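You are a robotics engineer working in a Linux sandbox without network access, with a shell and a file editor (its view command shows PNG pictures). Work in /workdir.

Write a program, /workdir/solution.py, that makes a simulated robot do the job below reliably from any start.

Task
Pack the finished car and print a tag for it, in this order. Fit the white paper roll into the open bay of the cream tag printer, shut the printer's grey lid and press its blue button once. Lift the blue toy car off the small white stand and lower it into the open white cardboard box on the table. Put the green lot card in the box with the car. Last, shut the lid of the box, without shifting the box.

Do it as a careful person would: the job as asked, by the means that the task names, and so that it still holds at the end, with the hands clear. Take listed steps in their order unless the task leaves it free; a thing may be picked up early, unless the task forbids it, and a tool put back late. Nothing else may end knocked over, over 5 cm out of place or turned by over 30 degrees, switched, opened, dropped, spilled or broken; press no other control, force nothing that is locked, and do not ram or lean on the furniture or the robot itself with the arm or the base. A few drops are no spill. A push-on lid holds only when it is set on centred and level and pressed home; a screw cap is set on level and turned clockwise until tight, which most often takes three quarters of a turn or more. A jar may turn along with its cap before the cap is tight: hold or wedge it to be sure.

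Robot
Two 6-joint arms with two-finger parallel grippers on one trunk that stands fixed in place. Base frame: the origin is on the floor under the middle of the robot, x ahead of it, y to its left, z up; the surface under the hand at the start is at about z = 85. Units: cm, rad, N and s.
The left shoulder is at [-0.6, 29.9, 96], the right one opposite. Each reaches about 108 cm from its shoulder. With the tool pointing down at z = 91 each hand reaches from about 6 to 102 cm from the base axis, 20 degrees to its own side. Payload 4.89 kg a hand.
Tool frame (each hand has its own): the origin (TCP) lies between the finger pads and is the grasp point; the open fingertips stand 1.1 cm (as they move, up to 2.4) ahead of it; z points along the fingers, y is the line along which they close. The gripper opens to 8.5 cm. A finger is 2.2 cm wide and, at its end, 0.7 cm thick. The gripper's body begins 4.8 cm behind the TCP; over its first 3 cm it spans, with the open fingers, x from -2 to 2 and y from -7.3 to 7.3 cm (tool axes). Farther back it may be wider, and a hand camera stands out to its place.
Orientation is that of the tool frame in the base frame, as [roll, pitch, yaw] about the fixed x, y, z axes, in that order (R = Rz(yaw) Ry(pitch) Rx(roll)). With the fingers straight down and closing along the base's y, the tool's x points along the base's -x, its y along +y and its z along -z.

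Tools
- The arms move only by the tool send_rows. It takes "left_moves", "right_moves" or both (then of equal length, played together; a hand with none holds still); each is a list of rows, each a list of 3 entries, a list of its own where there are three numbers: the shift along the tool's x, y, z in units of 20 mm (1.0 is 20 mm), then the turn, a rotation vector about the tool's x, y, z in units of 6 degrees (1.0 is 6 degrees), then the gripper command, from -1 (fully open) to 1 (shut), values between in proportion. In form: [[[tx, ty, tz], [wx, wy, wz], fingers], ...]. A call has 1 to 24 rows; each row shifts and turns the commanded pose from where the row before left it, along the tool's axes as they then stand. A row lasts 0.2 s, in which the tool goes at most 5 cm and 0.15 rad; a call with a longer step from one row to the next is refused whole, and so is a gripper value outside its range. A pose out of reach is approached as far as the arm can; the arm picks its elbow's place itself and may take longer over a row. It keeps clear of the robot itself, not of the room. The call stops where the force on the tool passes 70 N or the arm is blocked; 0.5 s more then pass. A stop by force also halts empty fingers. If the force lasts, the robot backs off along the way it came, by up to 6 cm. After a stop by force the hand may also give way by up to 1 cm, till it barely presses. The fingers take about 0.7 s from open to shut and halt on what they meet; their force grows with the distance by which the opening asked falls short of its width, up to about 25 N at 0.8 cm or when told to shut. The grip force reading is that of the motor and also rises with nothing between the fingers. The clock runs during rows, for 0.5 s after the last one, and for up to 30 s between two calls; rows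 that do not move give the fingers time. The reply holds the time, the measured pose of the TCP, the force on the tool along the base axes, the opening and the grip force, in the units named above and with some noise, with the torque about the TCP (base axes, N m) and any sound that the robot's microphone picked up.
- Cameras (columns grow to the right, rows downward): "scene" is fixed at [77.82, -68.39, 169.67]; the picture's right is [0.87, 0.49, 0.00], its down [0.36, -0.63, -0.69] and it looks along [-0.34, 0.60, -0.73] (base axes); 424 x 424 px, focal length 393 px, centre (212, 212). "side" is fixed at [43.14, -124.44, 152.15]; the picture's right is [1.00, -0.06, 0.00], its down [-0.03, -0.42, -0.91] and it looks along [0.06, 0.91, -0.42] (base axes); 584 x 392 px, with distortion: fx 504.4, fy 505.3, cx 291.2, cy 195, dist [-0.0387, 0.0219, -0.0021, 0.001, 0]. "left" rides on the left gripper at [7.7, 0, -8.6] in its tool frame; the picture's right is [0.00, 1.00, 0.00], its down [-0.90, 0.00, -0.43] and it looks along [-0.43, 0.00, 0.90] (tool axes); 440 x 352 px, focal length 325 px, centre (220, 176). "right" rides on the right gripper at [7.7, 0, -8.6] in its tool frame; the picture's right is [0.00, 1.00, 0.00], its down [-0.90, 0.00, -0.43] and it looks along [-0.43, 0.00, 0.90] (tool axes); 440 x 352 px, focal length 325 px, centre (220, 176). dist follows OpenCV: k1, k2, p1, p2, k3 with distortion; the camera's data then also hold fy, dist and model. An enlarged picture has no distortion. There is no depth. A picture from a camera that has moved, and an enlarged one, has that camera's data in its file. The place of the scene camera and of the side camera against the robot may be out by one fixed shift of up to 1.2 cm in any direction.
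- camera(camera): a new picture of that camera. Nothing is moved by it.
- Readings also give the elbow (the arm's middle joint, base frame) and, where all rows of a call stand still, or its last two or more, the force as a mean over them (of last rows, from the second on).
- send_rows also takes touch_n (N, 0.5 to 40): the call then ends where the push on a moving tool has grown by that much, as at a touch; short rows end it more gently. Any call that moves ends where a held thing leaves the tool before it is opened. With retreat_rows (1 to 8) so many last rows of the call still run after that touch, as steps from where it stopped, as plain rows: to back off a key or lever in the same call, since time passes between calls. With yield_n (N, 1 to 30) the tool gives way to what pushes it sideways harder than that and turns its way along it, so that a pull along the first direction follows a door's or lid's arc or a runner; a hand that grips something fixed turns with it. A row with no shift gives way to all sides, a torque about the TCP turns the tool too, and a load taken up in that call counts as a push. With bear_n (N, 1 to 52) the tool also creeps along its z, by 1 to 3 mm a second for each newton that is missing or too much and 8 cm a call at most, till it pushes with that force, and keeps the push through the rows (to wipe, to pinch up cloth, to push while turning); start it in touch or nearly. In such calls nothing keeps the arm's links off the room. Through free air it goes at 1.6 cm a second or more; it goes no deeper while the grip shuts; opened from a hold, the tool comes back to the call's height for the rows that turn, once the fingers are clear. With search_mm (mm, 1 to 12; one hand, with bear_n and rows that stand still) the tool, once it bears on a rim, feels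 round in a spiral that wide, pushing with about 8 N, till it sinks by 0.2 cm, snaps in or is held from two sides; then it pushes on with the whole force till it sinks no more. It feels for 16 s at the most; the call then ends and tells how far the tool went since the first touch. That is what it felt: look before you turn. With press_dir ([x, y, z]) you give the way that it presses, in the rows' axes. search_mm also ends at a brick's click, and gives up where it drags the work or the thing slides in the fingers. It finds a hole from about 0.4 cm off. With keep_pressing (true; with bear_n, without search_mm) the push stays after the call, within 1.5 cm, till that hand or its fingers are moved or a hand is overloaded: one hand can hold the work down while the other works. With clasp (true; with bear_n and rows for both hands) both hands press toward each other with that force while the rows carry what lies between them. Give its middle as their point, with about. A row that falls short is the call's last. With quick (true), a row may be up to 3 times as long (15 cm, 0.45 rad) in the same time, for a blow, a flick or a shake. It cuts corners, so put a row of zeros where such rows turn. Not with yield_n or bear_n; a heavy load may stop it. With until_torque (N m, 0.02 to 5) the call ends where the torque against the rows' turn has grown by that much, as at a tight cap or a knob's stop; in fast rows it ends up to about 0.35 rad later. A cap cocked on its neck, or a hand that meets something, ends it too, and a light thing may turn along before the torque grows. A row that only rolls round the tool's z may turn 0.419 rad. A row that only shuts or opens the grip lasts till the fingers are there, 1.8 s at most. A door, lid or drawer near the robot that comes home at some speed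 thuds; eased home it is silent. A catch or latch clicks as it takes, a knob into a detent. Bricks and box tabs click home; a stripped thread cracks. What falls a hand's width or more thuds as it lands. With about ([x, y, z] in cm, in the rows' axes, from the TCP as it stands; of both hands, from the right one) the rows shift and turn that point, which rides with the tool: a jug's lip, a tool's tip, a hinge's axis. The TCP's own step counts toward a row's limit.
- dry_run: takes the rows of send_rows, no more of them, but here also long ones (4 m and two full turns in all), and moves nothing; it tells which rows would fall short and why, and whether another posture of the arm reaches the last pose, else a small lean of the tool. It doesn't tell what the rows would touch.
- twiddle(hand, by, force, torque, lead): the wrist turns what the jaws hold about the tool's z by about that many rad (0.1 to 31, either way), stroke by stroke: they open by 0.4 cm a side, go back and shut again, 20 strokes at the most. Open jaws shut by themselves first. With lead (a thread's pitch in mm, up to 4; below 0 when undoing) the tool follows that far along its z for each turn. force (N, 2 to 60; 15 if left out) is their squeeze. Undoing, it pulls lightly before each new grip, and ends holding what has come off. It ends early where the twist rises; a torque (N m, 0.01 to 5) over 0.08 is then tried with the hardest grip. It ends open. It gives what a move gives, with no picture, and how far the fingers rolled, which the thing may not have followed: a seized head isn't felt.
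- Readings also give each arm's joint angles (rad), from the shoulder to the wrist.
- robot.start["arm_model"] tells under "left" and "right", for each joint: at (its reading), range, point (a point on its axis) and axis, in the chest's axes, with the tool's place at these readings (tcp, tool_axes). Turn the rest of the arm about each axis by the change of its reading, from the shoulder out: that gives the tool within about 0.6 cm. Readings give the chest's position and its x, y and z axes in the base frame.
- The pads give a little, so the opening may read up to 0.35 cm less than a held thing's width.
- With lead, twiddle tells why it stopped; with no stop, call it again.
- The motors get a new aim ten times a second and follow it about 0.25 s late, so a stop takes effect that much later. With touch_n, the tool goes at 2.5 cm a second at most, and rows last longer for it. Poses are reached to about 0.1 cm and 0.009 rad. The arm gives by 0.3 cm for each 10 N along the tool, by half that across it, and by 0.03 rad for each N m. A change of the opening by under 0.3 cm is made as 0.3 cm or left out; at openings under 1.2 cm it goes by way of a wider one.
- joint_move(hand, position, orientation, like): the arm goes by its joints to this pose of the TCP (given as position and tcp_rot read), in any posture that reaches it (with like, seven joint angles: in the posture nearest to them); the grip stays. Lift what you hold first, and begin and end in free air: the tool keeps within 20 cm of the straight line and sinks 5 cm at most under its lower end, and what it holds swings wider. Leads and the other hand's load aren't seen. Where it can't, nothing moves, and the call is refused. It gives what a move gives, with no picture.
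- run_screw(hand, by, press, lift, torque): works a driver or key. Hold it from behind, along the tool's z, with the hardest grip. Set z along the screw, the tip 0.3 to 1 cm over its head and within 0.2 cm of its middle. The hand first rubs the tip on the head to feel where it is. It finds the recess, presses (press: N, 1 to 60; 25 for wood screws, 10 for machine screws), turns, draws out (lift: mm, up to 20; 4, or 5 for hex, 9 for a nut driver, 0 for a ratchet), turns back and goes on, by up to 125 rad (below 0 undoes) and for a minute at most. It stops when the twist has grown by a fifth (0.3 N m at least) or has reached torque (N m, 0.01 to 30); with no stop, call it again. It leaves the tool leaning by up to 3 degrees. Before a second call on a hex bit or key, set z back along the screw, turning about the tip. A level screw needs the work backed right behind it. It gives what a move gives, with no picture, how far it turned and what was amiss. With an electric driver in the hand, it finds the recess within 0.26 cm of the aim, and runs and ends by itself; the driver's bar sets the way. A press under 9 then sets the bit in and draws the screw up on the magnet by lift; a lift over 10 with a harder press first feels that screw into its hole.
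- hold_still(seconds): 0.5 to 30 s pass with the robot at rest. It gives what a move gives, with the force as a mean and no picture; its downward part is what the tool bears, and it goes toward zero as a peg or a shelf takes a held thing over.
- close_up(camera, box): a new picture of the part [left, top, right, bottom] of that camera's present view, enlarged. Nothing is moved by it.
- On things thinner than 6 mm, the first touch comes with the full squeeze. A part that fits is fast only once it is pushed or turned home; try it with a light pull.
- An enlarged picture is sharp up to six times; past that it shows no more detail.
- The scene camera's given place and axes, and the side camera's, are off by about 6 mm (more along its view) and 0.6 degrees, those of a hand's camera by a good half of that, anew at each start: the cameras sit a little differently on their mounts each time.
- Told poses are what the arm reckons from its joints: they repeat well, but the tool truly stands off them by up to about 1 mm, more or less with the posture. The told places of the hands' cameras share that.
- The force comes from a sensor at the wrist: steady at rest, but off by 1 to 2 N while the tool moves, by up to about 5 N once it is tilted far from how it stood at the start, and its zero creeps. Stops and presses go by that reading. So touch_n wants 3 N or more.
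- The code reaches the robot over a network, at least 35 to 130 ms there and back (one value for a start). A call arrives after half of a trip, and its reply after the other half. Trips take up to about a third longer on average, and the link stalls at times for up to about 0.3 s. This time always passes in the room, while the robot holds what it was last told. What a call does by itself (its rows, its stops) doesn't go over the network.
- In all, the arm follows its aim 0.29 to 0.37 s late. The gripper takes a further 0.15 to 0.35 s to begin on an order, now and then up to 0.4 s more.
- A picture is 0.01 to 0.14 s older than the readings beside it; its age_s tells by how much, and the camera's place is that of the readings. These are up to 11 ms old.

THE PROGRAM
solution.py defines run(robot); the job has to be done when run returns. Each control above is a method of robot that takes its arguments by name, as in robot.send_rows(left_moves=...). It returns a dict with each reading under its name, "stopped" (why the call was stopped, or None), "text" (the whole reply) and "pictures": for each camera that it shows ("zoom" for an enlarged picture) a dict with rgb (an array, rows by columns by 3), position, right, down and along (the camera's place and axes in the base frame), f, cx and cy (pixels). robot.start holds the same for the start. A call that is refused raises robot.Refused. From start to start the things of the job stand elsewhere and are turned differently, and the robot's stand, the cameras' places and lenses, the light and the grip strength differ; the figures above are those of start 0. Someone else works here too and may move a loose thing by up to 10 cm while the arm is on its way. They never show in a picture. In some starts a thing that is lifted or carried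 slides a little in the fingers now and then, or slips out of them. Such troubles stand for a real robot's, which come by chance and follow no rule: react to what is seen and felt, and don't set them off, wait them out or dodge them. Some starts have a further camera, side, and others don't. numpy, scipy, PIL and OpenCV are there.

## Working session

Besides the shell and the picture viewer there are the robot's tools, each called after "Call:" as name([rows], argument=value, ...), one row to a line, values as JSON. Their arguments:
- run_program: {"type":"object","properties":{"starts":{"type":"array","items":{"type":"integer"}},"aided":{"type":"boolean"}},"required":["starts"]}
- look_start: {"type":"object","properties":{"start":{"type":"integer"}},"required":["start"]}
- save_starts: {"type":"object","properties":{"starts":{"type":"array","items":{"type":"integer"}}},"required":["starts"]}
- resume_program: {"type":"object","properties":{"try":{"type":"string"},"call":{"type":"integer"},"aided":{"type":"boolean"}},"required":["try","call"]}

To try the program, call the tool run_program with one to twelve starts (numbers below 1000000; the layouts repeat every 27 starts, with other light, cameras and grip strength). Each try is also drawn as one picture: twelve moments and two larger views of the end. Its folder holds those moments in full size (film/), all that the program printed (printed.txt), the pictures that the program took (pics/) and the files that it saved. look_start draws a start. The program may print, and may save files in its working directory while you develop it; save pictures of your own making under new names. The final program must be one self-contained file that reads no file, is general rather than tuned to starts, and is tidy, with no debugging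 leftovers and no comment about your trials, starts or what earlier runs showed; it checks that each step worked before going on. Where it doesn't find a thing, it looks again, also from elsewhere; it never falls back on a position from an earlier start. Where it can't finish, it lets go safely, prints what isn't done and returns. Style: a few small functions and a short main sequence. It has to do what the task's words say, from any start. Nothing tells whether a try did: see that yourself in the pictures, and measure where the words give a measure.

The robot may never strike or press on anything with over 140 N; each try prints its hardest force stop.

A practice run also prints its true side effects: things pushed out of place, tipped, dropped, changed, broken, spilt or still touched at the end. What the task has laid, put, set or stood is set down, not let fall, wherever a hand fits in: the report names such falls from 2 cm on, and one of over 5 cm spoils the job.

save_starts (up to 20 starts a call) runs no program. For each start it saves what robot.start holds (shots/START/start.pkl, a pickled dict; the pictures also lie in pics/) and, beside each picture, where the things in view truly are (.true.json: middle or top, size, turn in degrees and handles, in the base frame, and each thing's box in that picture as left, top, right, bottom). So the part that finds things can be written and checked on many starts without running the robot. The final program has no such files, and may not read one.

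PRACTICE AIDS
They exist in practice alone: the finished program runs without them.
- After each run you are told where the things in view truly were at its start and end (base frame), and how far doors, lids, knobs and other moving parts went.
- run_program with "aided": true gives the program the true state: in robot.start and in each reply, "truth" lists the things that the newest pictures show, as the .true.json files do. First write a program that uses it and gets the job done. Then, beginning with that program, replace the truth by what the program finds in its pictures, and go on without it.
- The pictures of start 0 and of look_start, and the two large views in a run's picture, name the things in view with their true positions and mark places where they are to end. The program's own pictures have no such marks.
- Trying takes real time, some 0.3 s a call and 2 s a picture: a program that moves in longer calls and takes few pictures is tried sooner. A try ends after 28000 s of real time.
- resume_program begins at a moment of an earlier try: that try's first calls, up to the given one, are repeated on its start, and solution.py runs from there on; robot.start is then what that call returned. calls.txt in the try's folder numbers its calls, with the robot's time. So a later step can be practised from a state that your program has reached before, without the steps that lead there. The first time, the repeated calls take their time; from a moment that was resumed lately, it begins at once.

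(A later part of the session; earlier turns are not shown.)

Call:
run_program(starts=[999,1000,1002,1004,1006,1008,1010,1012,1014,1016,1018,1020])

```text
start 999: the program ran to its end; ended at 383 s after 184 calls; force stops 0; side effects: none; picture: runs/050_start999/film.png
truly, at the start (base frame, cm): tag roll middle [44.0, -15.0, 88.0], turned -42.0 degrees; printer lid middle [89.1, -25.5, 98.4], turned to 80.0 degrees (shut 0.0, open 105.0); print button middle [77.5, -28.9, 93.5], slid to -0.0 (shut 0.0, open 0.3); toy car middle [58.7, 34.2, 91.5], turned -35.0 degrees; toy box middle [36.6, 1.7, 89.3], turned -82.0 degrees; lot card middle [38.9, -37.0, 91.7], turned -90.0 degrees; box lid middle [43.1, 2.7, 99.8], turned to 100.0 degrees (shut 0.0, open 150.0); direction switch middle [61.5, -11.5, 103.9], slid to -0.5 (shut -0.5, open 0.5); cordless screwdriver middle [63.5, -11.5, 97.5], turned -90.0 degrees; tape measure middle [39.0, -37.0, 88.3], turned -90.0 degrees; spare wheel middle [55.7, -25.3, 86.0], turned -47.0 degrees; parts tray middle [57.5, -24.5, 86.8], turned -88.0 degrees; spare wheel middle [55.8, -21.5, 86.0], turned -82.0 degrees; spare wheel middle [59.1, -27.2, 86.0], turned -71.0 degrees; spare wheel middle [59.3, -23.1, 86.0], turned -58.0 degrees; spare screw middle [53.0, -10.6, 85.8], turned -130.0 degrees
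truly, at the end (base frame, cm): tag roll middle [84.5, -25.4, 89.3], turned 0.0 degrees; printer lid middle [85.1, -25.5, 93.9], turned to -0.0 degrees (shut 0.0, open 105.0); print button middle [77.5, -28.9, 93.5], slid to -0.0 (shut 0.0, open 0.3); toy car middle [36.2, 1.6, 88.9], turned -172.0 degrees; toy box middle [36.5, 1.7, 89.3], turned -82.0 degrees; lot card middle [40.4, 2.1, 89.0], turned 98.0 degrees; box lid middle [35.9, 1.6, 93.6], turned to -0.0 degrees (shut 0.0, open 150.0); tape measure middle [39.0, -37.0, 88.3], turned -90.0 degrees; bench scale tare button middle [54.9, -54.0, 86.9], slid to -0.0 (shut 0.0, open 0.2); bench scale middle [63.5, -48.5, 85.9], turned -90.0 degrees
truly, parts that move: printer lid turns from 0 (shut) to 105 (open) degrees: 80 at the start, -0 to 80 on the way, -0 at the end; print button slides from 0 (shut) to 3 (open) mm: -0 at the start, -0 to 2.5 on the way, -0 at the end; box lid turns from 0 (shut) to 150 (open) degrees: 100 at the start, -0 to 100.6 on the way, -0 at the end; direction switch slides from -5 (shut) to 5 (open) mm: -5 at the start, -5 to -5 on the way, -5 at the end; rear left wheel turns from 0 (shut) to 360 (open) degrees: 0 at the start, 0 to 0.3 on the way, 0.2 at the end; front left wheel turns from 0 (shut) to 360 (open) degrees: 0 at the start, 0 to 1.1 on the way, 1.1 at the end; bench scale tare button slides from 0 (shut) to 2 (open) mm: -0 at the start, -0 to -0 on the way, -0 at the end; lamp switch turns from -12 (shut) to 12 (open) degrees: -12 at the start, -12 to -12 on the way, -12 at the end
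All done.

start 1000: the program ran to its end; ended at 367 s after 181 calls; force stops 0; side effects: none; picture: runs/050_start1000/film.png
truly, at the start (base frame, cm): tag roll middle [36.9, -9.1, 88.0], turned 146.0 degrees; printer lid middle [89.1, -25.5, 98.4], turned to 80.0 degrees (shut 0.0, open 105.0); print button middle [77.5, -28.9, 93.5], slid to -0.0 (shut 0.0, open 0.3); toy car middle [58.7, 34.2, 91.5], turned -35.0 degrees; toy box middle [37.0, 11.1, 89.3], turned -1.0 degrees; lot card middle [38.9, -37.0, 91.7], turned -90.0 degrees; box lid middle [37.1, 17.7, 99.8], turned to 100.0 degrees (shut 0.0, open 150.0); bench scale middle [63.5, -48.5, 85.9], turned -90.0 degrees; spare wheel middle [59.1, -27.2, 86.0], turned -71.0 degrees; cordless screwdriver middle [63.5, -11.5, 97.5], turned -90.0 degrees; bench scale tare button middle [54.9, -54.0, 86.9], slid to -0.0 (shut 0.0, open 0.2); spare wheel middle [55.7, -25.3, 86.0], turned -47.0 degrees; parts tray middle [57.5, -24.5, 86.8], turned -88.0 degrees; tape measure middle [39.0, -37.0, 88.3], turned -90.0 degrees; spare wheel middle [59.3, -23.1, 86.0], turned -58.0 degrees; spare wheel middle [55.8, -21.5, 86.0], turned -82.0 degrees
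truly, at the end (base frame, cm): tag roll middle [84.4, -25.6, 89.2], turned 180.0 degrees; printer lid middle [85.1, -25.5, 93.9], turned to -0.0 degrees (shut 0.0, open 105.0); print button middle [77.5, -28.9, 93.5], slid to -0.0 (shut 0.0, open 0.3); toy car middle [36.7, 10.4, 88.9], turned -92.0 degrees; toy box middle [37.0, 10.9, 89.3], turned -1.0 degrees; lot card middle [37.0, 14.6, 88.9], turned -2.0 degrees; box lid middle [37.0, 10.3, 93.6], turned to -0.0 degrees (shut 0.0, open 150.0); tape measure middle [39.0, -37.0, 88.3], turned -90.0 degrees; bench scale tare button middle [54.9, -54.0, 86.9], slid to -0.0 (shut 0.0, open 0.2); bench scale middle [63.5, -48.5, 85.9], turned -90.0 degrees
truly, parts that move: printer lid turns from 0 (shut) to 105 (open) degrees: 80 at the start, -0 to 80 on the way, -0 at the end; print button slides from 0 (shut) to 3 (open) mm: -0 at the start, -0 to 2.4 on the way, -0 at the end; box lid turns from 0 (shut) to 150 (open) degrees: 100 at the start, -0 to 100.5 on the way, -0 at the end; bench scale tare button slides from 0 (shut) to 2 (open) mm: -0 at the start, -0 to -0 on the way, -0 at the end; rear right wheel turns from 0 (shut) to 360 (open) degrees: 0 at the start, 0 to 0.4 on the way, 0.3 at the end; front right wheel turns from 0 (shut) to 360 (open) degrees: 0 at the start, 0 to 0.4 on the way, 0.4 at the end; rear left wheel turns from 0 (shut) to 360 (open) degrees: 0 at the start, -4.9 to 0 on the way, -4.4 at the end; front left wheel turns from 0 (shut) to 360 (open) degrees: 0 at the start, -0.3 to 1.2 on the way, 1.1 at the end
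All done.

start 1002: the program ran to its end; ended at 382 s after 183 calls; force stops 0; side effects: none; picture: runs/050_start1002/film.png
truly, at the start (base frame, cm): tag roll middle [47.9, -18.2, 88.0], turned 17.0 degrees; printer roll bay top [84.4, -20.5, 86.4], turned -90.0 degrees; printer lid middle [89.1, -20.5, 98.4], turned to 80.0 degrees (shut 0.0, open 105.0); print button middle [77.5, -23.9, 93.5], slid to -0.0 (shut 0.0, open 0.3); toy car middle [58.7, 39.2, 91.5], turned -35.0 degrees; toy box middle [38.6, 8.6, 89.3], turned -14.0 degrees; lot card middle [39.0, -32.0, 91.7], turned -90.0 degrees; box lid middle [40.2, 15.0, 99.8], turned to 100.0 degrees (shut 0.0, open 150.0); direction switch middle [61.6, -6.5, 103.9], slid to -0.5 (shut -0.5, open 0.5); cordless screwdriver middle [63.5, -6.5, 97.5], turned -90.0 degrees; start button middle [61.9, 11.5, 88.7], slid to -0.0 (shut 0.0, open 0.3); tape measure middle [39.0, -32.0, 88.3], turned -90.0 degrees; stop button middle [61.9, 5.5, 88.7], slid to -0.0 (shut 0.0, open 0.3); car roof middle [56.0, 21.5, 85.3], turned -80.0 degrees; bonnet screw middle [56.8, 36.5, 92.3], turned -35.0 degrees; spare screw middle [52.0, -2.6, 85.8], turned 10.0 degrees
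truly, at the end (base frame, cm): tag roll middle [84.2, -20.5, 89.3], turned 1.0 degrees; printer lid middle [85.1, -20.5, 93.9], turned to -0.0 degrees (shut 0.0, open 105.0); print button middle [77.5, -23.9, 93.5], slid to -0.0 (shut 0.0, open 0.3); toy car middle [38.6, 8.0, 88.9], turned -104.0 degrees; toy box middle [38.6, 8.4, 89.3], turned -14.0 degrees; lot card middle [39.5, 12.1, 89.0], turned -14.0 degrees; box lid middle [38.4, 7.9, 93.6], turned to -0.0 degrees (shut 0.0, open 150.0); bench scale tare button middle [54.9, -49.0, 86.9], slid to -0.0 (shut 0.0, open 0.2); tape measure middle [39.0, -32.0, 88.3], turned -90.0 degrees; bench scale middle [63.5, -43.5, 85.9], turned -90.0 degrees
truly, parts that move: printer lid turns from 0 (shut) to 105 (open) degrees: 80 at the start, -0 to 80 on the way, -0 at the end; print button slides from 0 (shut) to 3 (open) mm: -0 at the start, -0 to 2.5 on the way, -0 at the end; box lid turns from 0 (shut) to 150 (open) degrees: 100 at the start, -0 to 101 on the way, -0 at the end; direction switch slides from -5 (shut) to 5 (open) mm: -5 at the start, -5 to -5 on the way, -5 at the end; start button slides from 0 (shut) to 3 (open) mm: -0 at the start, -0 to -0 on the way, -0 at the end; stop button slides from 0 (shut) to 3 (open) mm: -0 at the start, -0 to -0 on the way, -0 at the end; rear left wheel turns from 0 (shut) to 360 (open) degrees: 0 at the start, -5.3 to 0 on the way, -5.1 at the end; front left wheel turns from 0 (shut) to 360 (open) degrees: 0 at the start, -3.8 to 0 on the way, -3.6 at the end
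All done.

start 1004: the program ran to its end; ended at 489 s after 272 calls; force stops 0; side effects: none; picture: runs/050_start1004/film.png
truly, at the start (base frame, cm): tag roll middle [49.1, -25.5, 88.0], turned -140.0 degrees; printer roll bay top [89.4, -25.5, 86.4], turned -90.0 degrees; printer lid middle [94.1, -25.5, 98.4], turned to 80.0 degrees (shut 0.0, open 105.0); print button middle [82.5, -28.9, 93.5], slid to -0.0 (shut 0.0, open 0.3); toy car middle [63.7, 34.2, 91.5], turned -35.0 degrees; toy box middle [46.9, -5.5, 89.3], turned -87.0 degrees; lot card middle [44.0, -37.0, 91.7], turned -90.0 degrees; box lid middle [53.5, -5.2, 99.8], turned to 100.0 degrees (shut 0.0, open 150.0); direction switch middle [66.6, -11.5, 103.9], slid to -0.5 (shut -0.5, open 0.5); tape measure middle [44.0, -37.0, 88.3], turned -90.0 degrees; cordless screwdriver middle [68.5, -11.5, 97.5], turned -90.0 degrees; bonnet screw middle [61.8, 31.5, 92.3], turned -35.0 degrees; start button middle [66.9, 6.5, 88.7], slid to -0.0 (shut 0.0, open 0.3); car roof middle [61.0, 16.5, 85.3], turned -80.0 degrees; front right wheel middle [57.9, 32.3, 89.7], turned to 0.0 degrees (shut 0.0, open 360.0); spare wheel middle [60.7, -25.3, 86.0], turned -47.0 degrees
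truly, at the end (base frame, cm): tag roll middle [89.1, -25.5, 89.3], turned -180.0 degrees; printer lid middle [90.1, -25.5, 93.9], turned to -0.0 degrees (shut 0.0, open 105.0); print button middle [82.5, -28.9, 93.5], slid to -0.0 (shut 0.0, open 0.3); toy car middle [46.3, -5.4, 88.9], turned -178.0 degrees; toy box middle [46.8, -5.5, 89.3], turned -87.0 degrees; lot card middle [50.6, -5.5, 88.9], turned 92.0 degrees; box lid middle [46.2, -5.5, 93.6], turned to -0.0 degrees (shut 0.0, open 150.0); tape measure middle [44.0, -37.0, 88.3], turned -90.0 degrees; bench scale tare button middle [59.9, -54.0, 86.9], slid to -0.0 (shut 0.0, open 0.2); bench scale middle [68.5, -48.5, 85.9], turned -90.0 degrees
truly, parts that move: printer lid turns from 0 (shut) to 105 (open) degrees: 80 at the start, -0 to 80 on the way, -0 at the end; print button slides from 0 (shut) to 3 (open) mm: -0 at the start, -0 to 2.5 on the way, -0 at the end; box lid turns from 0 (shut) to 150 (open) degrees: 100 at the start, -0 to 100.5 on the way, -0 at the end; direction switch slides from -5 (shut) to 5 (open) mm: -5 at the start, -5 to -5 on the way, -5 at the end; start button slides from 0 (shut) to 3 (open) mm: -0 at the start, -0 to -0 on the way, -0 at the end; front right wheel turns from 0 (shut) to 360 (open) degrees: 0 at the start, 0 to 0.3 on the way, 0.3 at the end; bench scale tare button slides from 0 (shut) to 2 (open) mm: -0 at the start, -0 to -0 on the way, -0 at the end; lamp switch turns from -12 (shut) to 12 (open) degrees: -12 at the start, -12 to -12 on the way, -12 at the end
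Trouble: the left hand has no way to get there
Trouble: the left hand didn't get through: out of reach
All done.

start 1006: the program ran to its end; ended at 383 s after 185 calls; force stops 0; side effects: none; picture: runs/050_start1006/film.png
truly, at the start (base frame, cm): tag roll middle [40.2, -6.4, 88.0], turned -14.0 degrees; printer lid middle [89.1, -25.5, 98.4], turned to 80.0 degrees (shut 0.0, open 105.0); print button middle [77.5, -28.9, 93.5], slid to -0.0 (shut 0.0, open 0.3); toy car middle [58.7, 34.2, 91.5], turned -35.0 degrees; toy box middle [44.4, 10.7, 89.3], turned 91.0 degrees; lot card middle [38.9, -37.0, 91.7], turned -90.0 degrees; box lid middle [37.8, 10.5, 99.8], turned to 100.0 degrees (shut 0.0, open 150.0); direction switch middle [61.5, -11.5, 103.9], slid to -0.5 (shut -0.5, open 0.5); cordless screwdriver middle [63.5, -11.5, 97.5], turned -90.0 degrees; start button middle [61.9, 6.5, 88.7], slid to -0.0 (shut 0.0, open 0.3); stop button middle [61.9, 0.5, 88.7], slid to -0.0 (shut 0.0, open 0.3); car roof middle [56.0, 16.4, 85.3], turned -80.0 degrees; tape measure middle [39.0, -37.0, 88.3], turned -90.0 degrees; spare wheel middle [55.8, -21.5, 86.0], turned -82.0 degrees; spare wheel middle [55.7, -25.3, 86.0], turned -47.0 degrees; spare screw middle [53.9, -7.5, 85.8], turned -70.0 degrees
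truly, at the end (base frame, cm): tag roll middle [84.0, -25.4, 89.3], turned 0.0 degrees; printer lid middle [85.1, -25.5, 93.9], turned to -0.0 degrees (shut 0.0, open 105.0); print button middle [77.5, -28.9, 93.5], slid to -0.0 (shut 0.0, open 0.3); toy car middle [44.9, 10.6, 88.9], turned -178.0 degrees; toy box middle [44.5, 10.7, 89.3], turned 92.0 degrees; lot card middle [40.6, 10.3, 89.0], turned 92.0 degrees; box lid middle [45.1, 10.7, 93.6], turned to -0.0 degrees (shut 0.0, open 150.0); tape measure middle [39.0, -37.0, 88.3], turned -90.0 degrees; bench scale tare button middle [54.9, -54.0, 86.9], slid to -0.0 (shut 0.0, open 0.2); bench scale middle [63.5, -48.5, 85.9], turned -90.0 degrees
truly, parts that move: printer lid turns from 0 (shut) to 105 (open) degrees: 80 at the start, -0 to 80 on the way, -0 at the end; print button slides from 0 (shut) to 3 (open) mm: -0 at the start, -0 to 2.4 on the way, -0 at the end; box lid turns from 0 (shut) to 150 (open) degrees: 100 at the start, -0 to 100.4 on the way, -0 at the end; direction switch slides from -5 (shut) to 5 (open) mm: -5 at the start, -5 to -5 on the way, -5 at the end; start button slides from 0 (shut) to 3 (open) mm: -0 at the start, -0 to -0 on the way, -0 at the end; stop button slides from 0 (shut) to 3 (open) mm: -0 at the start, -0 to -0 on the way, -0 at the end; front right wheel turns from 0 (shut) to 360 (open) degrees: 0 at the start, -0.1 to 2.5 on the way, 2.5 at the end; front left wheel turns from 0 (shut) to 360 (open) degrees: 0 at the start, -0.1 to 0 on the way, -0.1 at the end
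All done.

start 1008: the program ran to its end; ended at 386 s after 188 calls; force stops 0; side effects: none; picture: runs/050_start1008/film.png
truly, at the start (base frame, cm): tag roll middle [49.7, -21.3, 88.0], turned 158.0 degrees; printer lid middle [94.1, -20.5, 98.4], turned to 80.0 degrees (shut 0.0, open 105.0); print button middle [82.5, -23.9, 93.5], slid to -0.0 (shut 0.0, open 0.3); toy car middle [63.7, 39.2, 91.5], turned -35.0 degrees; toy box middle [46.2, -1.7, 89.3], turned -89.0 degrees; lot card middle [43.9, -32.0, 91.7], turned -90.0 degrees; box lid middle [52.8, -1.6, 99.8], turned to 100.0 degrees (shut 0.0, open 150.0); tape measure middle [44.0, -32.0, 88.3], turned -90.0 degrees; bench scale tare button middle [59.9, -49.0, 86.9], slid to -0.0 (shut 0.0, open 0.2); direction switch middle [66.5, -6.5, 103.9], slid to -0.5 (shut -0.5, open 0.5); bench scale middle [68.5, -43.5, 85.9], turned -90.0 degrees; spare wheel middle [60.7, -20.3, 86.0], turned -47.0 degrees; spare wheel middle [64.1, -22.2, 86.0], turned -71.0 degrees; parts tray middle [62.5, -19.5, 86.8], turned -88.0 degrees; spare wheel middle [60.8, -16.5, 86.0], turned -82.0 degrees; spare wheel middle [64.3, -18.1, 86.0], turned -58.0 degrees
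truly, at the end (base frame, cm): tag roll middle [89.3, -20.9, 89.3], turned -177.0 degrees; printer lid middle [90.1, -20.5, 93.9], turned to -0.0 degrees (shut 0.0, open 105.0); print button middle [82.5, -23.9, 93.5], slid to -0.0 (shut 0.0, open 0.3); toy car middle [45.5, -1.7, 88.9], turned -179.0 degrees; toy box middle [45.9, -1.7, 89.3], turned -90.0 degrees; lot card middle [49.8, -1.7, 88.9], turned 90.0 degrees; box lid middle [45.4, -1.7, 93.6], turned to -0.0 degrees (shut 0.0, open 150.0); tape measure middle [44.0, -32.0, 88.3], turned -90.0 degrees; bench scale tare button middle [59.9, -49.0, 86.9], slid to -0.0 (shut 0.0, open 0.2)
truly, parts that move: printer lid turns from 0 (shut) to 105 (open) degrees: 80 at the start, -0 to 80 on the way, -0 at the end; print button slides from 0 (shut) to 3 (open) mm: -0 at the start, -0 to 2.4 on the way, -0 at the end; box lid turns from 0 (shut) to 150 (open) degrees: 100 at the start, -0 to 100.3 on the way, -0 at the end; bench scale tare button slides from 0 (shut) to 2 (open) mm: -0 at the start, -0 to -0 on the way, -0 at the end; direction switch slides from -5 (shut) to 5 (open) mm: -5 at the start, -5 to -5 on the way, -5 at the end; front left wheel turns from 0 (shut) to 360 (open) degrees: 0 at the start, -1.2 to 0 on the way, -0.9 at the end; rear left wheel turns from 0 (shut) to 360 (open) degrees: 0 at the start, -2.4 to 0 on the way, -2.4 at the end; lamp switch turns from -12 (shut) to 12 (open) degrees: -12 at the start, -12 to -12 on the way, -12 at the end
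All done.

start 1010: the program ran to its end; ended at 379 s after 185 calls; force stops 0; side effects: none; picture: runs/050_start1010/film.png
truly, at the start (base frame, cm): tag roll middle [42.8, -9.8, 88.0], turned -116.0 degrees; printer lid middle [89.1, -25.5, 98.4], turned to 80.0 degrees (shut 0.0, open 105.0); print button middle [77.5, -28.9, 93.5], slid to -0.0 (shut 0.0, open 0.3); toy car middle [58.7, 34.2, 91.5], turned -35.0 degrees; toy box middle [39.7, 12.4, 89.3], turned 125.0 degrees; lot card middle [38.9, -37.0, 91.7], turned -90.0 degrees; box lid middle [34.3, 8.6, 99.8], turned to 100.0 degrees (shut 0.0, open 150.0); direction switch middle [61.5, -11.5, 103.9], slid to -0.5 (shut -0.5, open 0.5); cordless screwdriver middle [63.5, -11.5, 97.5], turned -90.0 degrees; tape measure middle [39.0, -37.0, 88.3], turned -90.0 degrees; spare wheel middle [55.8, -21.5, 86.0], turned -82.0 degrees; spare wheel middle [55.7, -25.3, 86.0], turned -47.0 degrees; parts tray middle [57.5, -24.5, 86.8], turned -88.0 degrees; spare wheel middle [59.3, -23.1, 86.0], turned -58.0 degrees; parts tray middle [53.2, -10.0, 86.2], turned -92.0 degrees; spare wheel middle [59.1, -27.2, 86.0], turned -71.0 degrees
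truly, at the end (base frame, cm): tag roll middle [84.1, -25.5, 89.3], turned 1.0 degrees; printer lid middle [85.1, -25.5, 93.9], turned to -0.0 degrees (shut 0.0, open 105.0); print button middle [77.5, -28.9, 93.5], slid to -0.0 (shut 0.0, open 0.3); toy car middle [40.0, 12.6, 88.9], turned -145.0 degrees; toy box middle [39.8, 12.4, 89.3], turned 125.0 degrees; lot card middle [36.5, 10.2, 89.0], turned 125.0 degrees; box lid middle [40.2, 12.7, 93.6], turned to -0.0 degrees (shut 0.0, open 150.0); tape measure middle [39.0, -37.0, 88.3], turned -90.0 degrees; bench scale tare button middle [54.9, -54.0, 86.9], slid to -0.0 (shut 0.0, open 0.2); bench scale middle [63.5, -48.5, 85.9], turned -90.0 degrees
truly, parts that move: printer lid turns from 0 (shut) to 105 (open) degrees: 80 at the start, -0 to 80 on the way, -0 at the end; print button slides from 0 (shut) to 3 (open) mm: -0 at the start, -0 to 2.4 on the way, -0 at the end; box lid turns from 0 (shut) to 150 (open) degrees: 100 at the start, -0 to 100.2 on the way, -0 at the end; direction switch slides from -5 (shut) to 5 (open) mm: -5 at the start, -5 to -5 on the way, -5 at the end; front right wheel turns from 0 (shut) to 360 (open) degrees: 0 at the start, 0 to 1.2 on the way, 0.1 at the end; rear right wheel turns from 0 (shut) to 360 (open) degrees: 0 at the start, -0.8 to 0.4 on the way, -0.8 at the end; front left wheel turns from 0 (shut) to 360 (open) degrees: 0 at the start, 0 to 0 on the way, 0 at the end; rear left wheel turns from 0 (shut) to 360 (open) degrees: 0 at the start, 0 to 0 on the way, 0 at the end
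All done.

start 1012: the program ran to its end; ended at 404 s after 193 calls; force stops 0; side effects: none; picture: runs/050_start1012/film.png
truly, at the start (base frame, cm): tag roll middle [44.2, -6.0, 88.0], turned 7.0 degrees; printer lid middle [89.1, -30.5, 98.4], turned to 80.0 degrees (shut 0.0, open 105.0); print button middle [77.5, -33.9, 93.5], slid to -0.0 (shut 0.0, open 0.3); toy car middle [58.7, 29.2, 91.5], turned -35.0 degrees; toy box middle [38.5, 21.0, 89.3], turned 127.0 degrees; lot card middle [39.0, -42.0, 91.7], turned -90.0 degrees; box lid middle [33.2, 17.1, 99.8], turned to 100.0 degrees (shut 0.0, open 150.0); direction switch middle [61.6, -16.5, 103.9], slid to -0.5 (shut -0.5, open 0.5); cordless screwdriver middle [63.5, -16.5, 97.5], turned -90.0 degrees; spare wheel middle [55.8, -26.5, 86.0], turned -82.0 degrees; spare wheel middle [55.7, -30.3, 86.0], turned -47.0 degrees; parts tray middle [57.5, -29.5, 86.8], turned -88.0 degrees; spare wheel middle [59.3, -28.1, 86.0], turned -58.0 degrees; spare wheel middle [59.1, -32.2, 86.0], turned -71.0 degrees; spare screw middle [53.0, -15.6, 85.8], turned -130.0 degrees; parts tray middle [53.2, -15.0, 86.2], turned -92.0 degrees
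truly, at the end (base frame, cm): tag roll middle [84.1, -30.5, 89.2], turned 0.0 degrees; printer lid middle [85.1, -30.5, 93.9], turned to -0.0 degrees (shut 0.0, open 105.0); print button middle [77.5, -33.9, 93.5], slid to -0.0 (shut 0.0, open 0.3); toy car middle [39.1, 21.6, 88.9], turned -143.0 degrees; toy box middle [38.8, 21.2, 89.3], turned 127.0 degrees; lot card middle [35.8, 19.0, 88.9], turned -53.0 degrees; box lid middle [39.2, 21.5, 93.6], turned to -0.0 degrees (shut 0.0, open 150.0); tape measure middle [39.0, -42.0, 88.3], turned -90.0 degrees; bench scale tare button middle [54.9, -59.0, 86.9], slid to -0.0 (shut 0.0, open 0.2); bench scale middle [63.5, -53.5, 85.9], turned -90.0 degrees; car roof middle [40.2, 20.3, 91.5], turned -143.0 degrees; spare wheel middle [55.7, -30.3, 86.0], turned -47.0 degrees; car roof middle [43.2, 86.1, 93.3], turned -90.0 degrees; spare wheel middle [59.1, -32.2, 86.0], turned -71.0 degrees; rear left wheel middle [47.2, 82.4, 89.4], turned to 0.1 degrees (shut 0.0, open 360.0)
truly, parts that move: printer lid turns from 0 (shut) to 105 (open) degrees: 80 at the start, -0 to 80 on the way, -0 at the end; print button slides from 0 (shut) to 3 (open) mm: -0 at the start, -0 to 2.3 on the way, -0 at the end; box lid turns from 0 (shut) to 150 (open) degrees: 100 at the start, -0 to 100.7 on the way, -0 at the end; direction switch slides from -5 (shut) to 5 (open) mm: -5 at the start, -5 to -5 on the way, -5 at the end; rear left wheel turns from 0 (shut) to 360 (open) degrees: 0 at the start, -0.8 to 0.1 on the way, 0.1 at the end; rear left wheel turns from 0 (shut) to 360 (open) degrees: 0 at the start, 0 to 0 on the way, 0 at the end; rear left wheel turns from 0 (shut) to 360 (open) degrees: 0.1 at the start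, 0.1 to 0.1 on the way, 0.1 at the end; bench scale tare button slides from 0 (shut) to 2 (open) mm: -0 at the start, -0 to -0 on the way, -0 at the end
All done.

start 1014: the program ran to its end; ended at 511 s after 256 calls; force stops 0; side effects: none; picture: runs/050_start1014/film.png
truly, at the start (base frame, cm): tag roll middle [47.4, -8.5, 88.0], turned 156.0 degrees; printer lid middle [94.1, -20.5, 98.4], turned to 80.0 degrees (shut 0.0, open 105.0); print button middle [82.5, -23.9, 93.5], slid to -0.0 (shut 0.0, open 0.3); toy car middle [63.7, 39.2, 91.5], turned -35.0 degrees; toy box middle [46.4, 22.1, 89.3], turned -89.0 degrees; lot card middle [43.9, -32.0, 91.7], turned -90.0 degrees; box lid middle [53.0, 22.2, 99.8], turned to 100.0 degrees (shut 0.0, open 150.0); cordless screwdriver middle [68.5, -6.5, 97.5], turned -90.0 degrees; spare wheel middle [60.7, -20.3, 86.0], turned -47.0 degrees; spare wheel middle [60.8, -16.5, 86.0], turned -82.0 degrees; parts tray middle [62.5, -19.5, 86.8], turned -88.0 degrees; tape measure middle [44.0, -32.0, 88.3], turned -90.0 degrees; spare wheel middle [64.3, -18.1, 86.0], turned -58.0 degrees; spare wheel middle [64.1, -22.2, 86.0], turned -71.0 degrees; spare screw middle [58.0, -5.6, 85.8], turned -130.0 degrees; parts tray middle [58.2, -5.0, 86.2], turned -92.0 degrees
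truly, at the end (base frame, cm): tag roll middle [89.0, -20.5, 89.2], turned 180.0 degrees; printer lid middle [90.1, -20.5, 93.9], turned to -0.0 degrees (shut 0.0, open 105.0); print button middle [82.5, -23.9, 93.5], slid to -0.0 (shut 0.0, open 0.3); toy car middle [45.2, 22.2, 88.9], turned -179.0 degrees; toy box middle [45.8, 22.1, 89.3], turned -89.0 degrees; lot card middle [49.5, 22.3, 88.8], turned 91.0 degrees; box lid middle [45.3, 22.1, 93.6], turned to -0.0 degrees (shut 0.0, open 150.0); tape measure middle [44.0, -32.0, 88.3], turned -90.0 degrees; bench scale tare button middle [59.9, -49.0, 86.9], slid to -0.0 (shut 0.0, open 0.2); front left wheel middle [41.5, 27.1, 87.1], turned to -23.2 degrees (shut 0.0, open 360.0); car roof middle [45.2, 20.5, 91.5], turned -179.0 degrees
truly, parts that move: printer lid turns from 0 (shut) to 105 (open) degrees: 80 at the start, -0 to 80 on the way, -0 at the end; print button slides from 0 (shut) to 3 (open) mm: -0 at the start, -0 to 2.5 on the way, -0 at the end; box lid turns from 0 (shut) to 150 (open) degrees: 100 at the start, -0 to 102 on the way, -0 at the end; front left wheel turns from 0 (shut) to 360 (open) degrees: 0 at the start, -24 to 0 on the way, -23.2 at the end; rear left wheel turns from 0 (shut) to 360 (open) degrees: 0 at the start, -7.3 to 0 on the way, -7.3 at the end; direction switch slides from -5 (shut) to 5 (open) mm: -5 at the start, -5 to -5 on the way, -5 at the end; bench scale tare button slides from 0 (shut) to 2 (open) mm: -0 at the start, -0 to -0 on the way, -0 at the end; lamp switch turns from -12 (shut) to 12 (open) degrees: -12 at the start, -12 to -12 on the way, -12 at the end
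Trouble: the left hand didn't get through: out of reach
All done.

start 1016: the program ran to its end; ended at 541 s after 271 calls; force stops 0; side effects: none; picture: runs/050_start1016/film.png
truly, at the start (base frame, cm): tag roll middle [48.0, -8.7, 88.0], turned 62.0 degrees; printer roll bay top [89.4, -25.5, 86.4], turned -90.0 degrees; printer lid middle [94.1, -25.5, 98.4], turned to 80.0 degrees (shut 0.0, open 105.0); print button middle [82.5, -28.9, 93.5], slid to -0.0 (shut 0.0, open 0.3); toy car middle [63.7, 34.2, 91.5], turned -35.0 degrees; toy box middle [43.7, 9.8, 89.3], turned -6.0 degrees; lot card middle [43.9, -37.0, 91.7], turned -90.0 degrees; box lid middle [44.3, 16.4, 99.8], turned to 100.0 degrees (shut 0.0, open 150.0); direction switch middle [66.5, -11.5, 103.9], slid to -0.5 (shut -0.5, open 0.5); bonnet screw middle [61.8, 31.5, 92.3], turned -35.0 degrees; cordless screwdriver middle [68.5, -11.5, 97.5], turned -90.0 degrees; car roof middle [64.7, 35.6, 94.1], turned -35.0 degrees; roof screw middle [65.1, 36.2, 94.2], turned -35.0 degrees; front right wheel middle [57.9, 32.3, 89.7], turned to 0.0 degrees (shut 0.0, open 360.0); front left wheel middle [63.9, 28.1, 89.7], turned to 0.0 degrees (shut 0.0, open 360.0); car roof middle [61.0, 16.4, 85.3], turned -80.0 degrees
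truly, at the end (base frame, cm): tag roll middle [89.6, -25.6, 89.3], turned 0.0 degrees; printer lid middle [90.1, -25.5, 93.9], turned to -0.0 degrees (shut 0.0, open 105.0); print button middle [82.5, -28.9, 93.5], slid to -0.0 (shut 0.0, open 0.3); toy car middle [43.8, 9.1, 88.9], turned -96.0 degrees; toy box middle [43.7, 9.6, 89.3], turned -6.0 degrees; lot card middle [44.2, 13.3, 88.9], turned -6.0 degrees; box lid middle [43.7, 9.0, 93.6], turned to -0.0 degrees (shut 0.0, open 150.0); tape measure middle [44.0, -37.0, 88.3], turned -90.0 degrees; bench scale tare button middle [59.9, -54.0, 86.9], slid to -0.0 (shut 0.0, open 0.2); bench scale middle [68.5, -48.5, 85.9], turned -90.0 degrees
truly, parts that move: printer lid turns from 0 (shut) to 105 (open) degrees: 80 at the start, -0 to 80 on the way, -0 at the end; print button slides from 0 (shut) to 3 (open) mm: -0 at the start, -0 to 3 on the way, -0 at the end; box lid turns from 0 (shut) to 150 (open) degrees: 100 at the start, -0 to 100.6 on the way, -0 at the end; direction switch slides from -5 (shut) to 5 (open) mm: -5 at the start, -5 to -5 on the way, -5 at the end; front right wheel turns from 0 (shut) to 360 (open) degrees: 0 at the start, 0 to 0.7 on the way, 0.7 at the end; front left wheel turns from 0 (shut) to 360 (open) degrees: 0 at the start, 0 to 6.9 on the way, 6.9 at the end; bench scale tare button slides from 0 (shut) to 2 (open) mm: -0 at the start, -0 to -0 on the way, -0 at the end; lamp switch turns from -12 (shut) to 12 (open) degrees: -12 at the start, -12 to -12 on the way, -12 at the end
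Trouble: the roll slipped out of the fingers
Trouble: the roll slipped out of the fingers
All done.

start 1018: the program ran to its end; ended at 394 s after 199 calls; force stops 0; side effects: none; picture: runs/050_start1018/film.png
truly, at the start (base frame, cm): tag roll middle [33.5, -13.9, 88.0], turned 159.0 degrees; printer roll bay top [84.4, -25.5, 86.4], turned -90.0 degrees; printer lid middle [89.1, -25.5, 98.4], turned to 80.0 degrees (shut 0.0, open 105.0); print button middle [77.5, -28.9, 93.5], slid to -0.0 (shut 0.0, open 0.3); toy car middle [58.7, 34.2, 91.5], turned -35.0 degrees; toy box middle [39.7, 9.0, 89.3], turned 46.0 degrees; lot card middle [38.9, -37.0, 91.7], turned -90.0 degrees; box lid middle [34.9, 13.6, 99.8], turned to 100.0 degrees (shut 0.0, open 150.0); direction switch middle [61.5, -11.5, 103.9], slid to -0.5 (shut -0.5, open 0.5); cordless screwdriver middle [63.5, -11.5, 97.5], turned -90.0 degrees; start button middle [61.9, 6.5, 88.7], slid to -0.0 (shut 0.0, open 0.3); bonnet screw middle [56.8, 31.5, 92.3], turned -35.0 degrees; car roof middle [56.0, 16.4, 85.3], turned -80.0 degrees; stop button middle [61.9, 0.5, 88.7], slid to -0.0 (shut 0.0, open 0.3); front left wheel middle [58.9, 28.1, 89.7], turned to 0.0 degrees (shut 0.0, open 360.0); front right wheel middle [52.9, 32.3, 89.7], turned to 0.0 degrees (shut 0.0, open 360.0)
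truly, at the end (base frame, cm): tag roll middle [84.0, -25.4, 89.2], turned 180.0 degrees; printer lid middle [85.1, -25.5, 93.9], turned to -0.0 degrees (shut 0.0, open 105.0); print button middle [77.5, -28.9, 93.5], slid to -0.0 (shut 0.0, open 0.3); toy car middle [40.3, 8.5, 88.9], turned 138.0 degrees; toy box middle [39.9, 8.8, 89.3], turned 47.0 degrees; lot card middle [37.0, 11.3, 88.9], turned 48.0 degrees; box lid middle [40.3, 8.4, 93.6], turned to -0.0 degrees (shut 0.0, open 150.0); tape measure middle [39.0, -37.0, 88.3], turned -90.0 degrees; bench scale tare button middle [54.9, -54.0, 86.9], slid to -0.0 (shut 0.0, open 0.2); bench scale middle [63.5, -48.5, 85.9], turned -90.0 degrees
truly, parts that move: printer lid turns from 0 (shut) to 105 (open) degrees: 80 at the start, -0 to 80 on the way, -0 at the end; print button slides from 0 (shut) to 3 (open) mm: -0 at the start, -0 to 2.4 on the way, -0 at the end; box lid turns from 0 (shut) to 150 (open) degrees: 100 at the start, -0 to 100.6 on the way, -0 at the end; direction switch slides from -5 (shut) to 5 (open) mm: -5 at the start, -5 to -5 on the way, -5 at the end; start button slides from 0 (shut) to 3 (open) mm: -0 at the start, -0 to -0 on the way, -0 at the end; stop button slides from 0 (shut) to 3 (open) mm: -0 at the start, -0 to -0 on the way, -0 at the end; front left wheel turns from 0 (shut) to 360 (open) degrees: 0 at the start, -0.1 to 2.1 on the way, 1.8 at the end; front right wheel turns from 0 (shut) to 360 (open) degrees: 0 at the start, -0.1 to 10.6 on the way, 10.2 at the end
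All done.

start 1020: the program ran to its end; ended at 387 s after 186 calls; force stops 0; side effects: none; picture: runs/050_start1020/film.png
truly, at the start (base frame, cm): tag roll middle [44.6, -15.9, 88.0], turned -38.0 degrees; printer lid middle [89.1, -30.5, 98.4], turned to 80.0 degrees (shut 0.0, open 105.0); print button middle [77.5, -33.9, 93.5], slid to -0.0 (shut 0.0, open 0.3); toy car middle [58.7, 29.2, 91.5], turned -35.0 degrees; toy box middle [39.5, 12.5, 89.3], turned 115.0 degrees; lot card middle [39.0, -42.0, 91.7], turned -90.0 degrees; box lid middle [33.5, 9.7, 99.8], turned to 100.0 degrees (shut 0.0, open 150.0); direction switch middle [61.6, -16.5, 103.9], slid to -0.5 (shut -0.5, open 0.5); cordless screwdriver middle [63.5, -16.5, 97.5], turned -90.0 degrees; spare wheel middle [55.7, -30.3, 86.0], turned -47.0 degrees; spare wheel middle [55.8, -26.5, 86.0], turned -82.0 degrees; tape measure middle [39.0, -42.0, 88.3], turned -90.0 degrees; parts tray middle [57.5, -29.5, 86.8], turned -88.0 degrees; spare wheel middle [59.3, -28.1, 86.0], turned -58.0 degrees; bonnet screw middle [56.8, 26.5, 92.3], turned -35.0 degrees; spare wheel middle [59.1, -32.2, 86.0], turned -71.0 degrees
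truly, at the end (base frame, cm): tag roll middle [84.6, -30.5, 89.2], turned -1.0 degrees; printer lid middle [85.1, -30.5, 93.9], turned to -0.0 degrees (shut 0.0, open 105.0); print button middle [77.5, -33.9, 93.5], slid to -0.0 (shut 0.0, open 0.3); toy car middle [40.4, 12.7, 88.9], turned -155.0 degrees; toy box middle [39.8, 12.6, 89.3], turned 115.0 degrees; lot card middle [36.4, 11.2, 88.8], turned 115.0 degrees; box lid middle [40.3, 12.8, 93.6], turned to -0.0 degrees (shut 0.0, open 150.0); tape measure middle [39.0, -42.0, 88.3], turned -90.0 degrees; bench scale tare button middle [54.9, -59.0, 86.9], slid to -0.0 (shut 0.0, open 0.2); bench scale middle [63.5, -53.5, 85.9], turned -90.0 degrees; spare wheel middle [55.7, -30.3, 86.0], turned -47.0 degrees; direction switch middle [61.6, -16.5, 103.9], slid to -0.5 (shut -0.5, open 0.5); spare wheel middle [59.1, -32.2, 86.0], turned -71.0 degrees
truly, parts that move: printer lid turns from 0 (shut) to 105 (open) degrees: 80 at the start, -0 to 80 on the way, -0 at the end; print button slides from 0 (shut) to 3 (open) mm: -0 at the start, -0 to 2.4 on the way, -0 at the end; box lid turns from 0 (shut) to 150 (open) degrees: 100 at the start, -0 to 100.6 on the way, -0 at the end; direction switch slides from -5 (shut) to 5 (open) mm: -5 at the start, -5 to -5 on the way, -5 at the end; rear right wheel turns from 0 (shut) to 360 (open) degrees: 0 at the start, -4.5 to 0 on the way, -4.5 at the end; front right wheel turns from 0 (shut) to 360 (open) degrees: 0 at the start, -3 to 0 on the way, -3 at the end; rear left wheel turns from 0 (shut) to 360 (open) degrees: 0 at the start, -1.1 to 0 on the way, -1.1 at the end; bench scale tare button slides from 0 (shut) to 2 (open) mm: -0 at the start, -0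 to -0 on the way, -0 at the end
All done.
```

Call:
run_program(starts=[1022,1024,1025])

```text
start 1022: the program ran to its end; ended at 385 s after 185 calls; force stops 0; side effects: none; picture: runs/051_start1022/film.png
truly, at the start (base frame, cm): tag roll middle [37.8, -28.0, 88.0], turned -61.0 degrees; printer lid middle [89.1, -25.5, 98.4], turned to 80.0 degrees (shut 0.0, open 105.0); print button middle [77.5, -28.9, 93.5], slid to -0.0 (shut 0.0, open 0.3); toy car middle [58.7, 34.2, 91.5], turned -35.0 degrees; toy box middle [41.7, 10.5, 89.3], turned -95.0 degrees; lot card middle [39.0, -37.0, 91.7], turned -90.0 degrees; box lid middle [48.3, 9.9, 99.8], turned to 100.0 degrees (shut 0.0, open 150.0); direction switch middle [61.6, -11.5, 103.9], slid to -0.5 (shut -0.5, open 0.5); tape measure middle [39.0, -37.0, 88.3], turned -90.0 degrees; cordless screwdriver middle [63.5, -11.5, 97.5], turned -90.0 degrees; spare wheel middle [55.7, -25.3, 86.0], turned -47.0 degrees; parts tray middle [57.5, -24.5, 86.8], turned -88.0 degrees; spare wheel middle [59.1, -27.2, 86.0], turned -71.0 degrees; spare wheel middle [55.8, -21.5, 86.0], turned -82.0 degrees; spare wheel middle [59.3, -23.1, 86.0], turned -58.0 degrees; start button middle [61.9, 6.5, 88.7], slid to -0.0 (shut 0.0, open 0.3)
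truly, at the end (base frame, cm): tag roll middle [84.8, -25.4, 89.3], turned 180.0 degrees; printer lid middle [85.1, -25.5, 93.9], turned to -0.0 degrees (shut 0.0, open 105.0); print button middle [77.5, -28.9, 93.5], slid to -0.0 (shut 0.0, open 0.3); toy car middle [41.2, 10.3, 88.9], turned 175.0 degrees; toy box middle [41.6, 10.5, 89.3], turned -95.0 degrees; lot card middle [45.4, 10.1, 88.9], turned 85.0 degrees; box lid middle [41.1, 10.6, 93.6], turned to -0.0 degrees (shut 0.0, open 150.0); tape measure middle [39.0, -37.0, 88.3], turned -90.0 degrees; bench scale tare button middle [54.9, -54.0, 86.9], slid to -0.0 (shut 0.0, open 0.2); bench scale middle [63.5, -48.5, 85.9], turned -90.0 degrees
truly, parts that move: printer lid turns from 0 (shut) to 105 (open) degrees: 80 at the start, -0 to 80 on the way, -0 at the end; print button slides from 0 (shut) to 3 (open) mm: -0 at the start, -0 to 2.4 on the way, -0 at the end; box lid turns from 0 (shut) to 150 (open) degrees: 100 at the start, -0 to 100.5 on the way, -0 at the end; direction switch slides from -5 (shut) to 5 (open) mm: -5 at the start, -5 to -5 on the way, -5 at the end; start button slides from 0 (shut) to 3 (open) mm: -0 at the start, -0 to -0 on the way, -0 at the end; rear right wheel turns from 0 (shut) to 360 (open) degrees: 0 at the start, -0.2 to 0 on the way, -0.2 at the end; front right wheel turns from 0 (shut) to 360 (open) degrees: 0 at the start, -0.2 to 0 on the way, -0.2 at the end; rear left wheel turns from 0 (shut) to 360 (open) degrees: 0 at the start, -0.6 to 0 on the way, -0.4 at the end
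All done.

start 1024: the program ran to its end; ended at 394 s after 189 calls; force stops 0; side effects: none; picture: runs/051_start1024/film.png
truly, at the start (base frame, cm): tag roll middle [42.5, -9.9, 88.0], turned -11.0 degrees; printer lid middle [89.1, -20.5, 98.4], turned to 80.0 degrees (shut 0.0, open 105.0); print button middle [77.5, -23.9, 93.5], slid to -0.0 (shut 0.0, open 0.3); toy car middle [58.7, 39.2, 91.5], turned -35.0 degrees; toy box middle [42.0, 28.8, 89.3], turned -80.0 degrees; lot card middle [38.9, -32.0, 91.7], turned -90.0 degrees; box lid middle [48.5, 30.0, 99.8], turned to 100.0 degrees (shut 0.0, open 150.0); direction switch middle [61.5, -6.5, 103.9], slid to -0.5 (shut -0.5, open 0.5); cordless screwdriver middle [63.5, -6.5, 97.5], turned -90.0 degrees; bonnet screw middle [56.8, 36.5, 92.3], turned -35.0 degrees; tape measure middle [39.0, -32.0, 88.3], turned -90.0 degrees; start button middle [61.9, 11.5, 88.7], slid to -0.0 (shut 0.0, open 0.3); front right wheel middle [52.9, 37.3, 89.7], turned to 0.0 degrees (shut 0.0, open 360.0); front left wheel middle [58.9, 33.1, 89.7], turned to 0.0 degrees (shut 0.0, open 360.0); car roof middle [59.7, 40.6, 94.1], turned -35.0 degrees; car roof middle [56.0, 21.4, 85.3], turned -80.0 degrees
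truly, at the end (base frame, cm): tag roll middle [84.5, -20.6, 89.3], turned 1.0 degrees; printer lid middle [85.1, -20.5, 93.9], turned to -0.0 degrees (shut 0.0, open 105.0); print button middle [77.5, -23.9, 93.5], slid to -0.0 (shut 0.0, open 0.3); toy car middle [41.4, 28.8, 88.9], turned 10.0 degrees; toy box middle [41.9, 28.8, 89.3], turned -80.0 degrees; lot card middle [45.6, 29.3, 88.9], turned -80.0 degrees; box lid middle [41.3, 28.7, 93.6], turned to -0.0 degrees (shut 0.0, open 150.0); car roof middle [41.1, 30.5, 91.5], turned 10.0 degrees; bench scale tare button middle [54.9, -49.0, 86.9], slid to -0.0 (shut 0.0, open 0.2); rear left wheel middle [44.1, 34.4, 87.1], turned to 0.3 degrees (shut 0.0, open 360.0); tape measure middle [39.0, -32.0, 88.3], turned -90.0 degrees; bench scale middle [63.5, -43.5, 85.9], turned -90.0 degrees; front left wheel middle [45.9, 24.6, 87.1], turned to 0.3 degrees (shut 0.0, open 360.0)
truly, parts that move: printer lid turns from 0 (shut) to 105 (open) degrees: 80 at the start, -0 to 80 on the way, -0 at the end; print button slides from 0 (shut) to 3 (open) mm: -0 at the start, -0 to 2.5 on the way, -0 at the end; box lid turns from 0 (shut) to 150 (open) degrees: 100 at the start, -0 to 100.8 on the way, -0 at the end; direction switch slides from -5 (shut) to 5 (open) mm: -5 at the start, -5 to -5 on the way, -5 at the end; start button slides from 0 (shut) to 3 (open) mm: -0 at the start, -0 to -0 on the way, -0 at the end; front right wheel turns from 0 (shut) to 360 (open) degrees: 0 at the start, 0 to 0.5 on the way, 0.5 at the end; front left wheel turns from 0 (shut) to 360 (open) degrees: 0 at the start, 0 to 0.3 on the way, 0.3 at the end; rear left wheel turns from 0 (shut) to 360 (open) degrees: 0 at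 the start, 0 to 0.3 on the way, 0.3 at the end
All done.

start 1025: the program ran to its end; ended at 946 s after 568 calls; force stops 0; side effects: none; picture: runs/051_start1025/film.png
truly, at the start (base frame, cm): tag roll middle [35.3, -22.8, 88.0], turned -6.0 degrees; printer lid middle [89.1, -25.5, 98.4], turned to 80.0 degrees (shut 0.0, open 105.0); print button middle [77.5, -28.9, 93.5], slid to -0.0 (shut 0.0, open 0.3); toy car middle [58.7, 34.2, 91.5], turned -35.0 degrees; toy box middle [35.9, -3.3, 89.3], turned 111.0 degrees; lot card middle [38.9, -37.0, 91.7], turned -90.0 degrees; box lid middle [29.7, -5.7, 99.8], turned to 100.0 degrees (shut 0.0, open 150.0); direction switch middle [61.5, -11.5, 103.9], slid to -0.5 (shut -0.5, open 0.5); cordless screwdriver middle [63.5, -11.5, 97.5], turned -90.0 degrees; spare screw middle [52.0, -7.6, 85.8], turned 10.0 degrees; start button middle [61.9, 6.5, 88.7], slid to -0.0 (shut 0.0, open 0.3); stop button middle [61.9, 0.5, 88.7], slid to -0.0 (shut 0.0, open 0.3); spare screw middle [53.9, -7.5, 85.8], turned -70.0 degrees; spare screw middle [53.0, -8.8, 85.9], turned -55.0 degrees; tape measure middle [39.0, -37.0, 88.3], turned -90.0 degrees; parts tray middle [53.2, -10.0, 86.2], turned -92.0 degrees
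truly, at the end (base frame, cm): tag roll middle [84.4, -25.4, 89.2], turned 1.0 degrees; printer lid middle [85.1, -25.5, 93.9], turned to -0.0 degrees (shut 0.0, open 105.0); print button middle [77.5, -28.9, 93.5], slid to -0.0 (shut 0.0, open 0.3); toy car middle [36.8, -3.1, 88.9], turned -158.0 degrees; toy box middle [36.1, -3.2, 89.3], turned 112.0 degrees; lot card middle [32.8, -4.8, 88.9], turned 112.0 degrees; box lid middle [36.7, -3.0, 93.6], turned to -0.0 degrees (shut 0.0, open 150.0); tape measure middle [39.0, -37.0, 88.3], turned -90.0 degrees; bench scale tare button middle [54.9, -54.0, 86.9], slid to -0.0 (shut 0.0, open 0.2); bench scale middle [63.5, -48.5, 85.9], turned -90.0 degrees
truly, parts that move: printer lid turns from 0 (shut) to 105 (open) degrees: 80 at the start, -0 to 80 on the way, -0 at the end; print button slides from 0 (shut) to 3 (open) mm: -0 at the start, -0 to 2.4 on the way, -0 at the end; box lid turns from 0 (shut) to 150 (open) degrees: 100 at the start, -0 to 101.3 on the way, -0 at the end; direction switch slides from -5 (shut) to 5 (open) mm: -5 at the start, -5 to -5 on the way, -5 at the end; start button slides from 0 (shut) to 3 (open) mm: -0 at the start, -0 to -0 on the way, -0 at the end; stop button slides from 0 (shut) to 3 (open) mm: -0 at the start, -0 to -0 on the way, -0 at the end; front right wheel turns from 0 (shut) to 360 (open) degrees: 0 at the start, -533.3 to 3.8 on the way, -525.5 at the end; rear right wheel turns from 0 (shut) to 360 (open) degrees: 0 at the start, -572.3 to 0 on the way, -571 at the end
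Trouble: the car slipped out of the fingers
Trouble: the car is nowhere in sight
Trouble: the car is nowhere in sight
Trouble: the car is nowhere in sight
All done.
```

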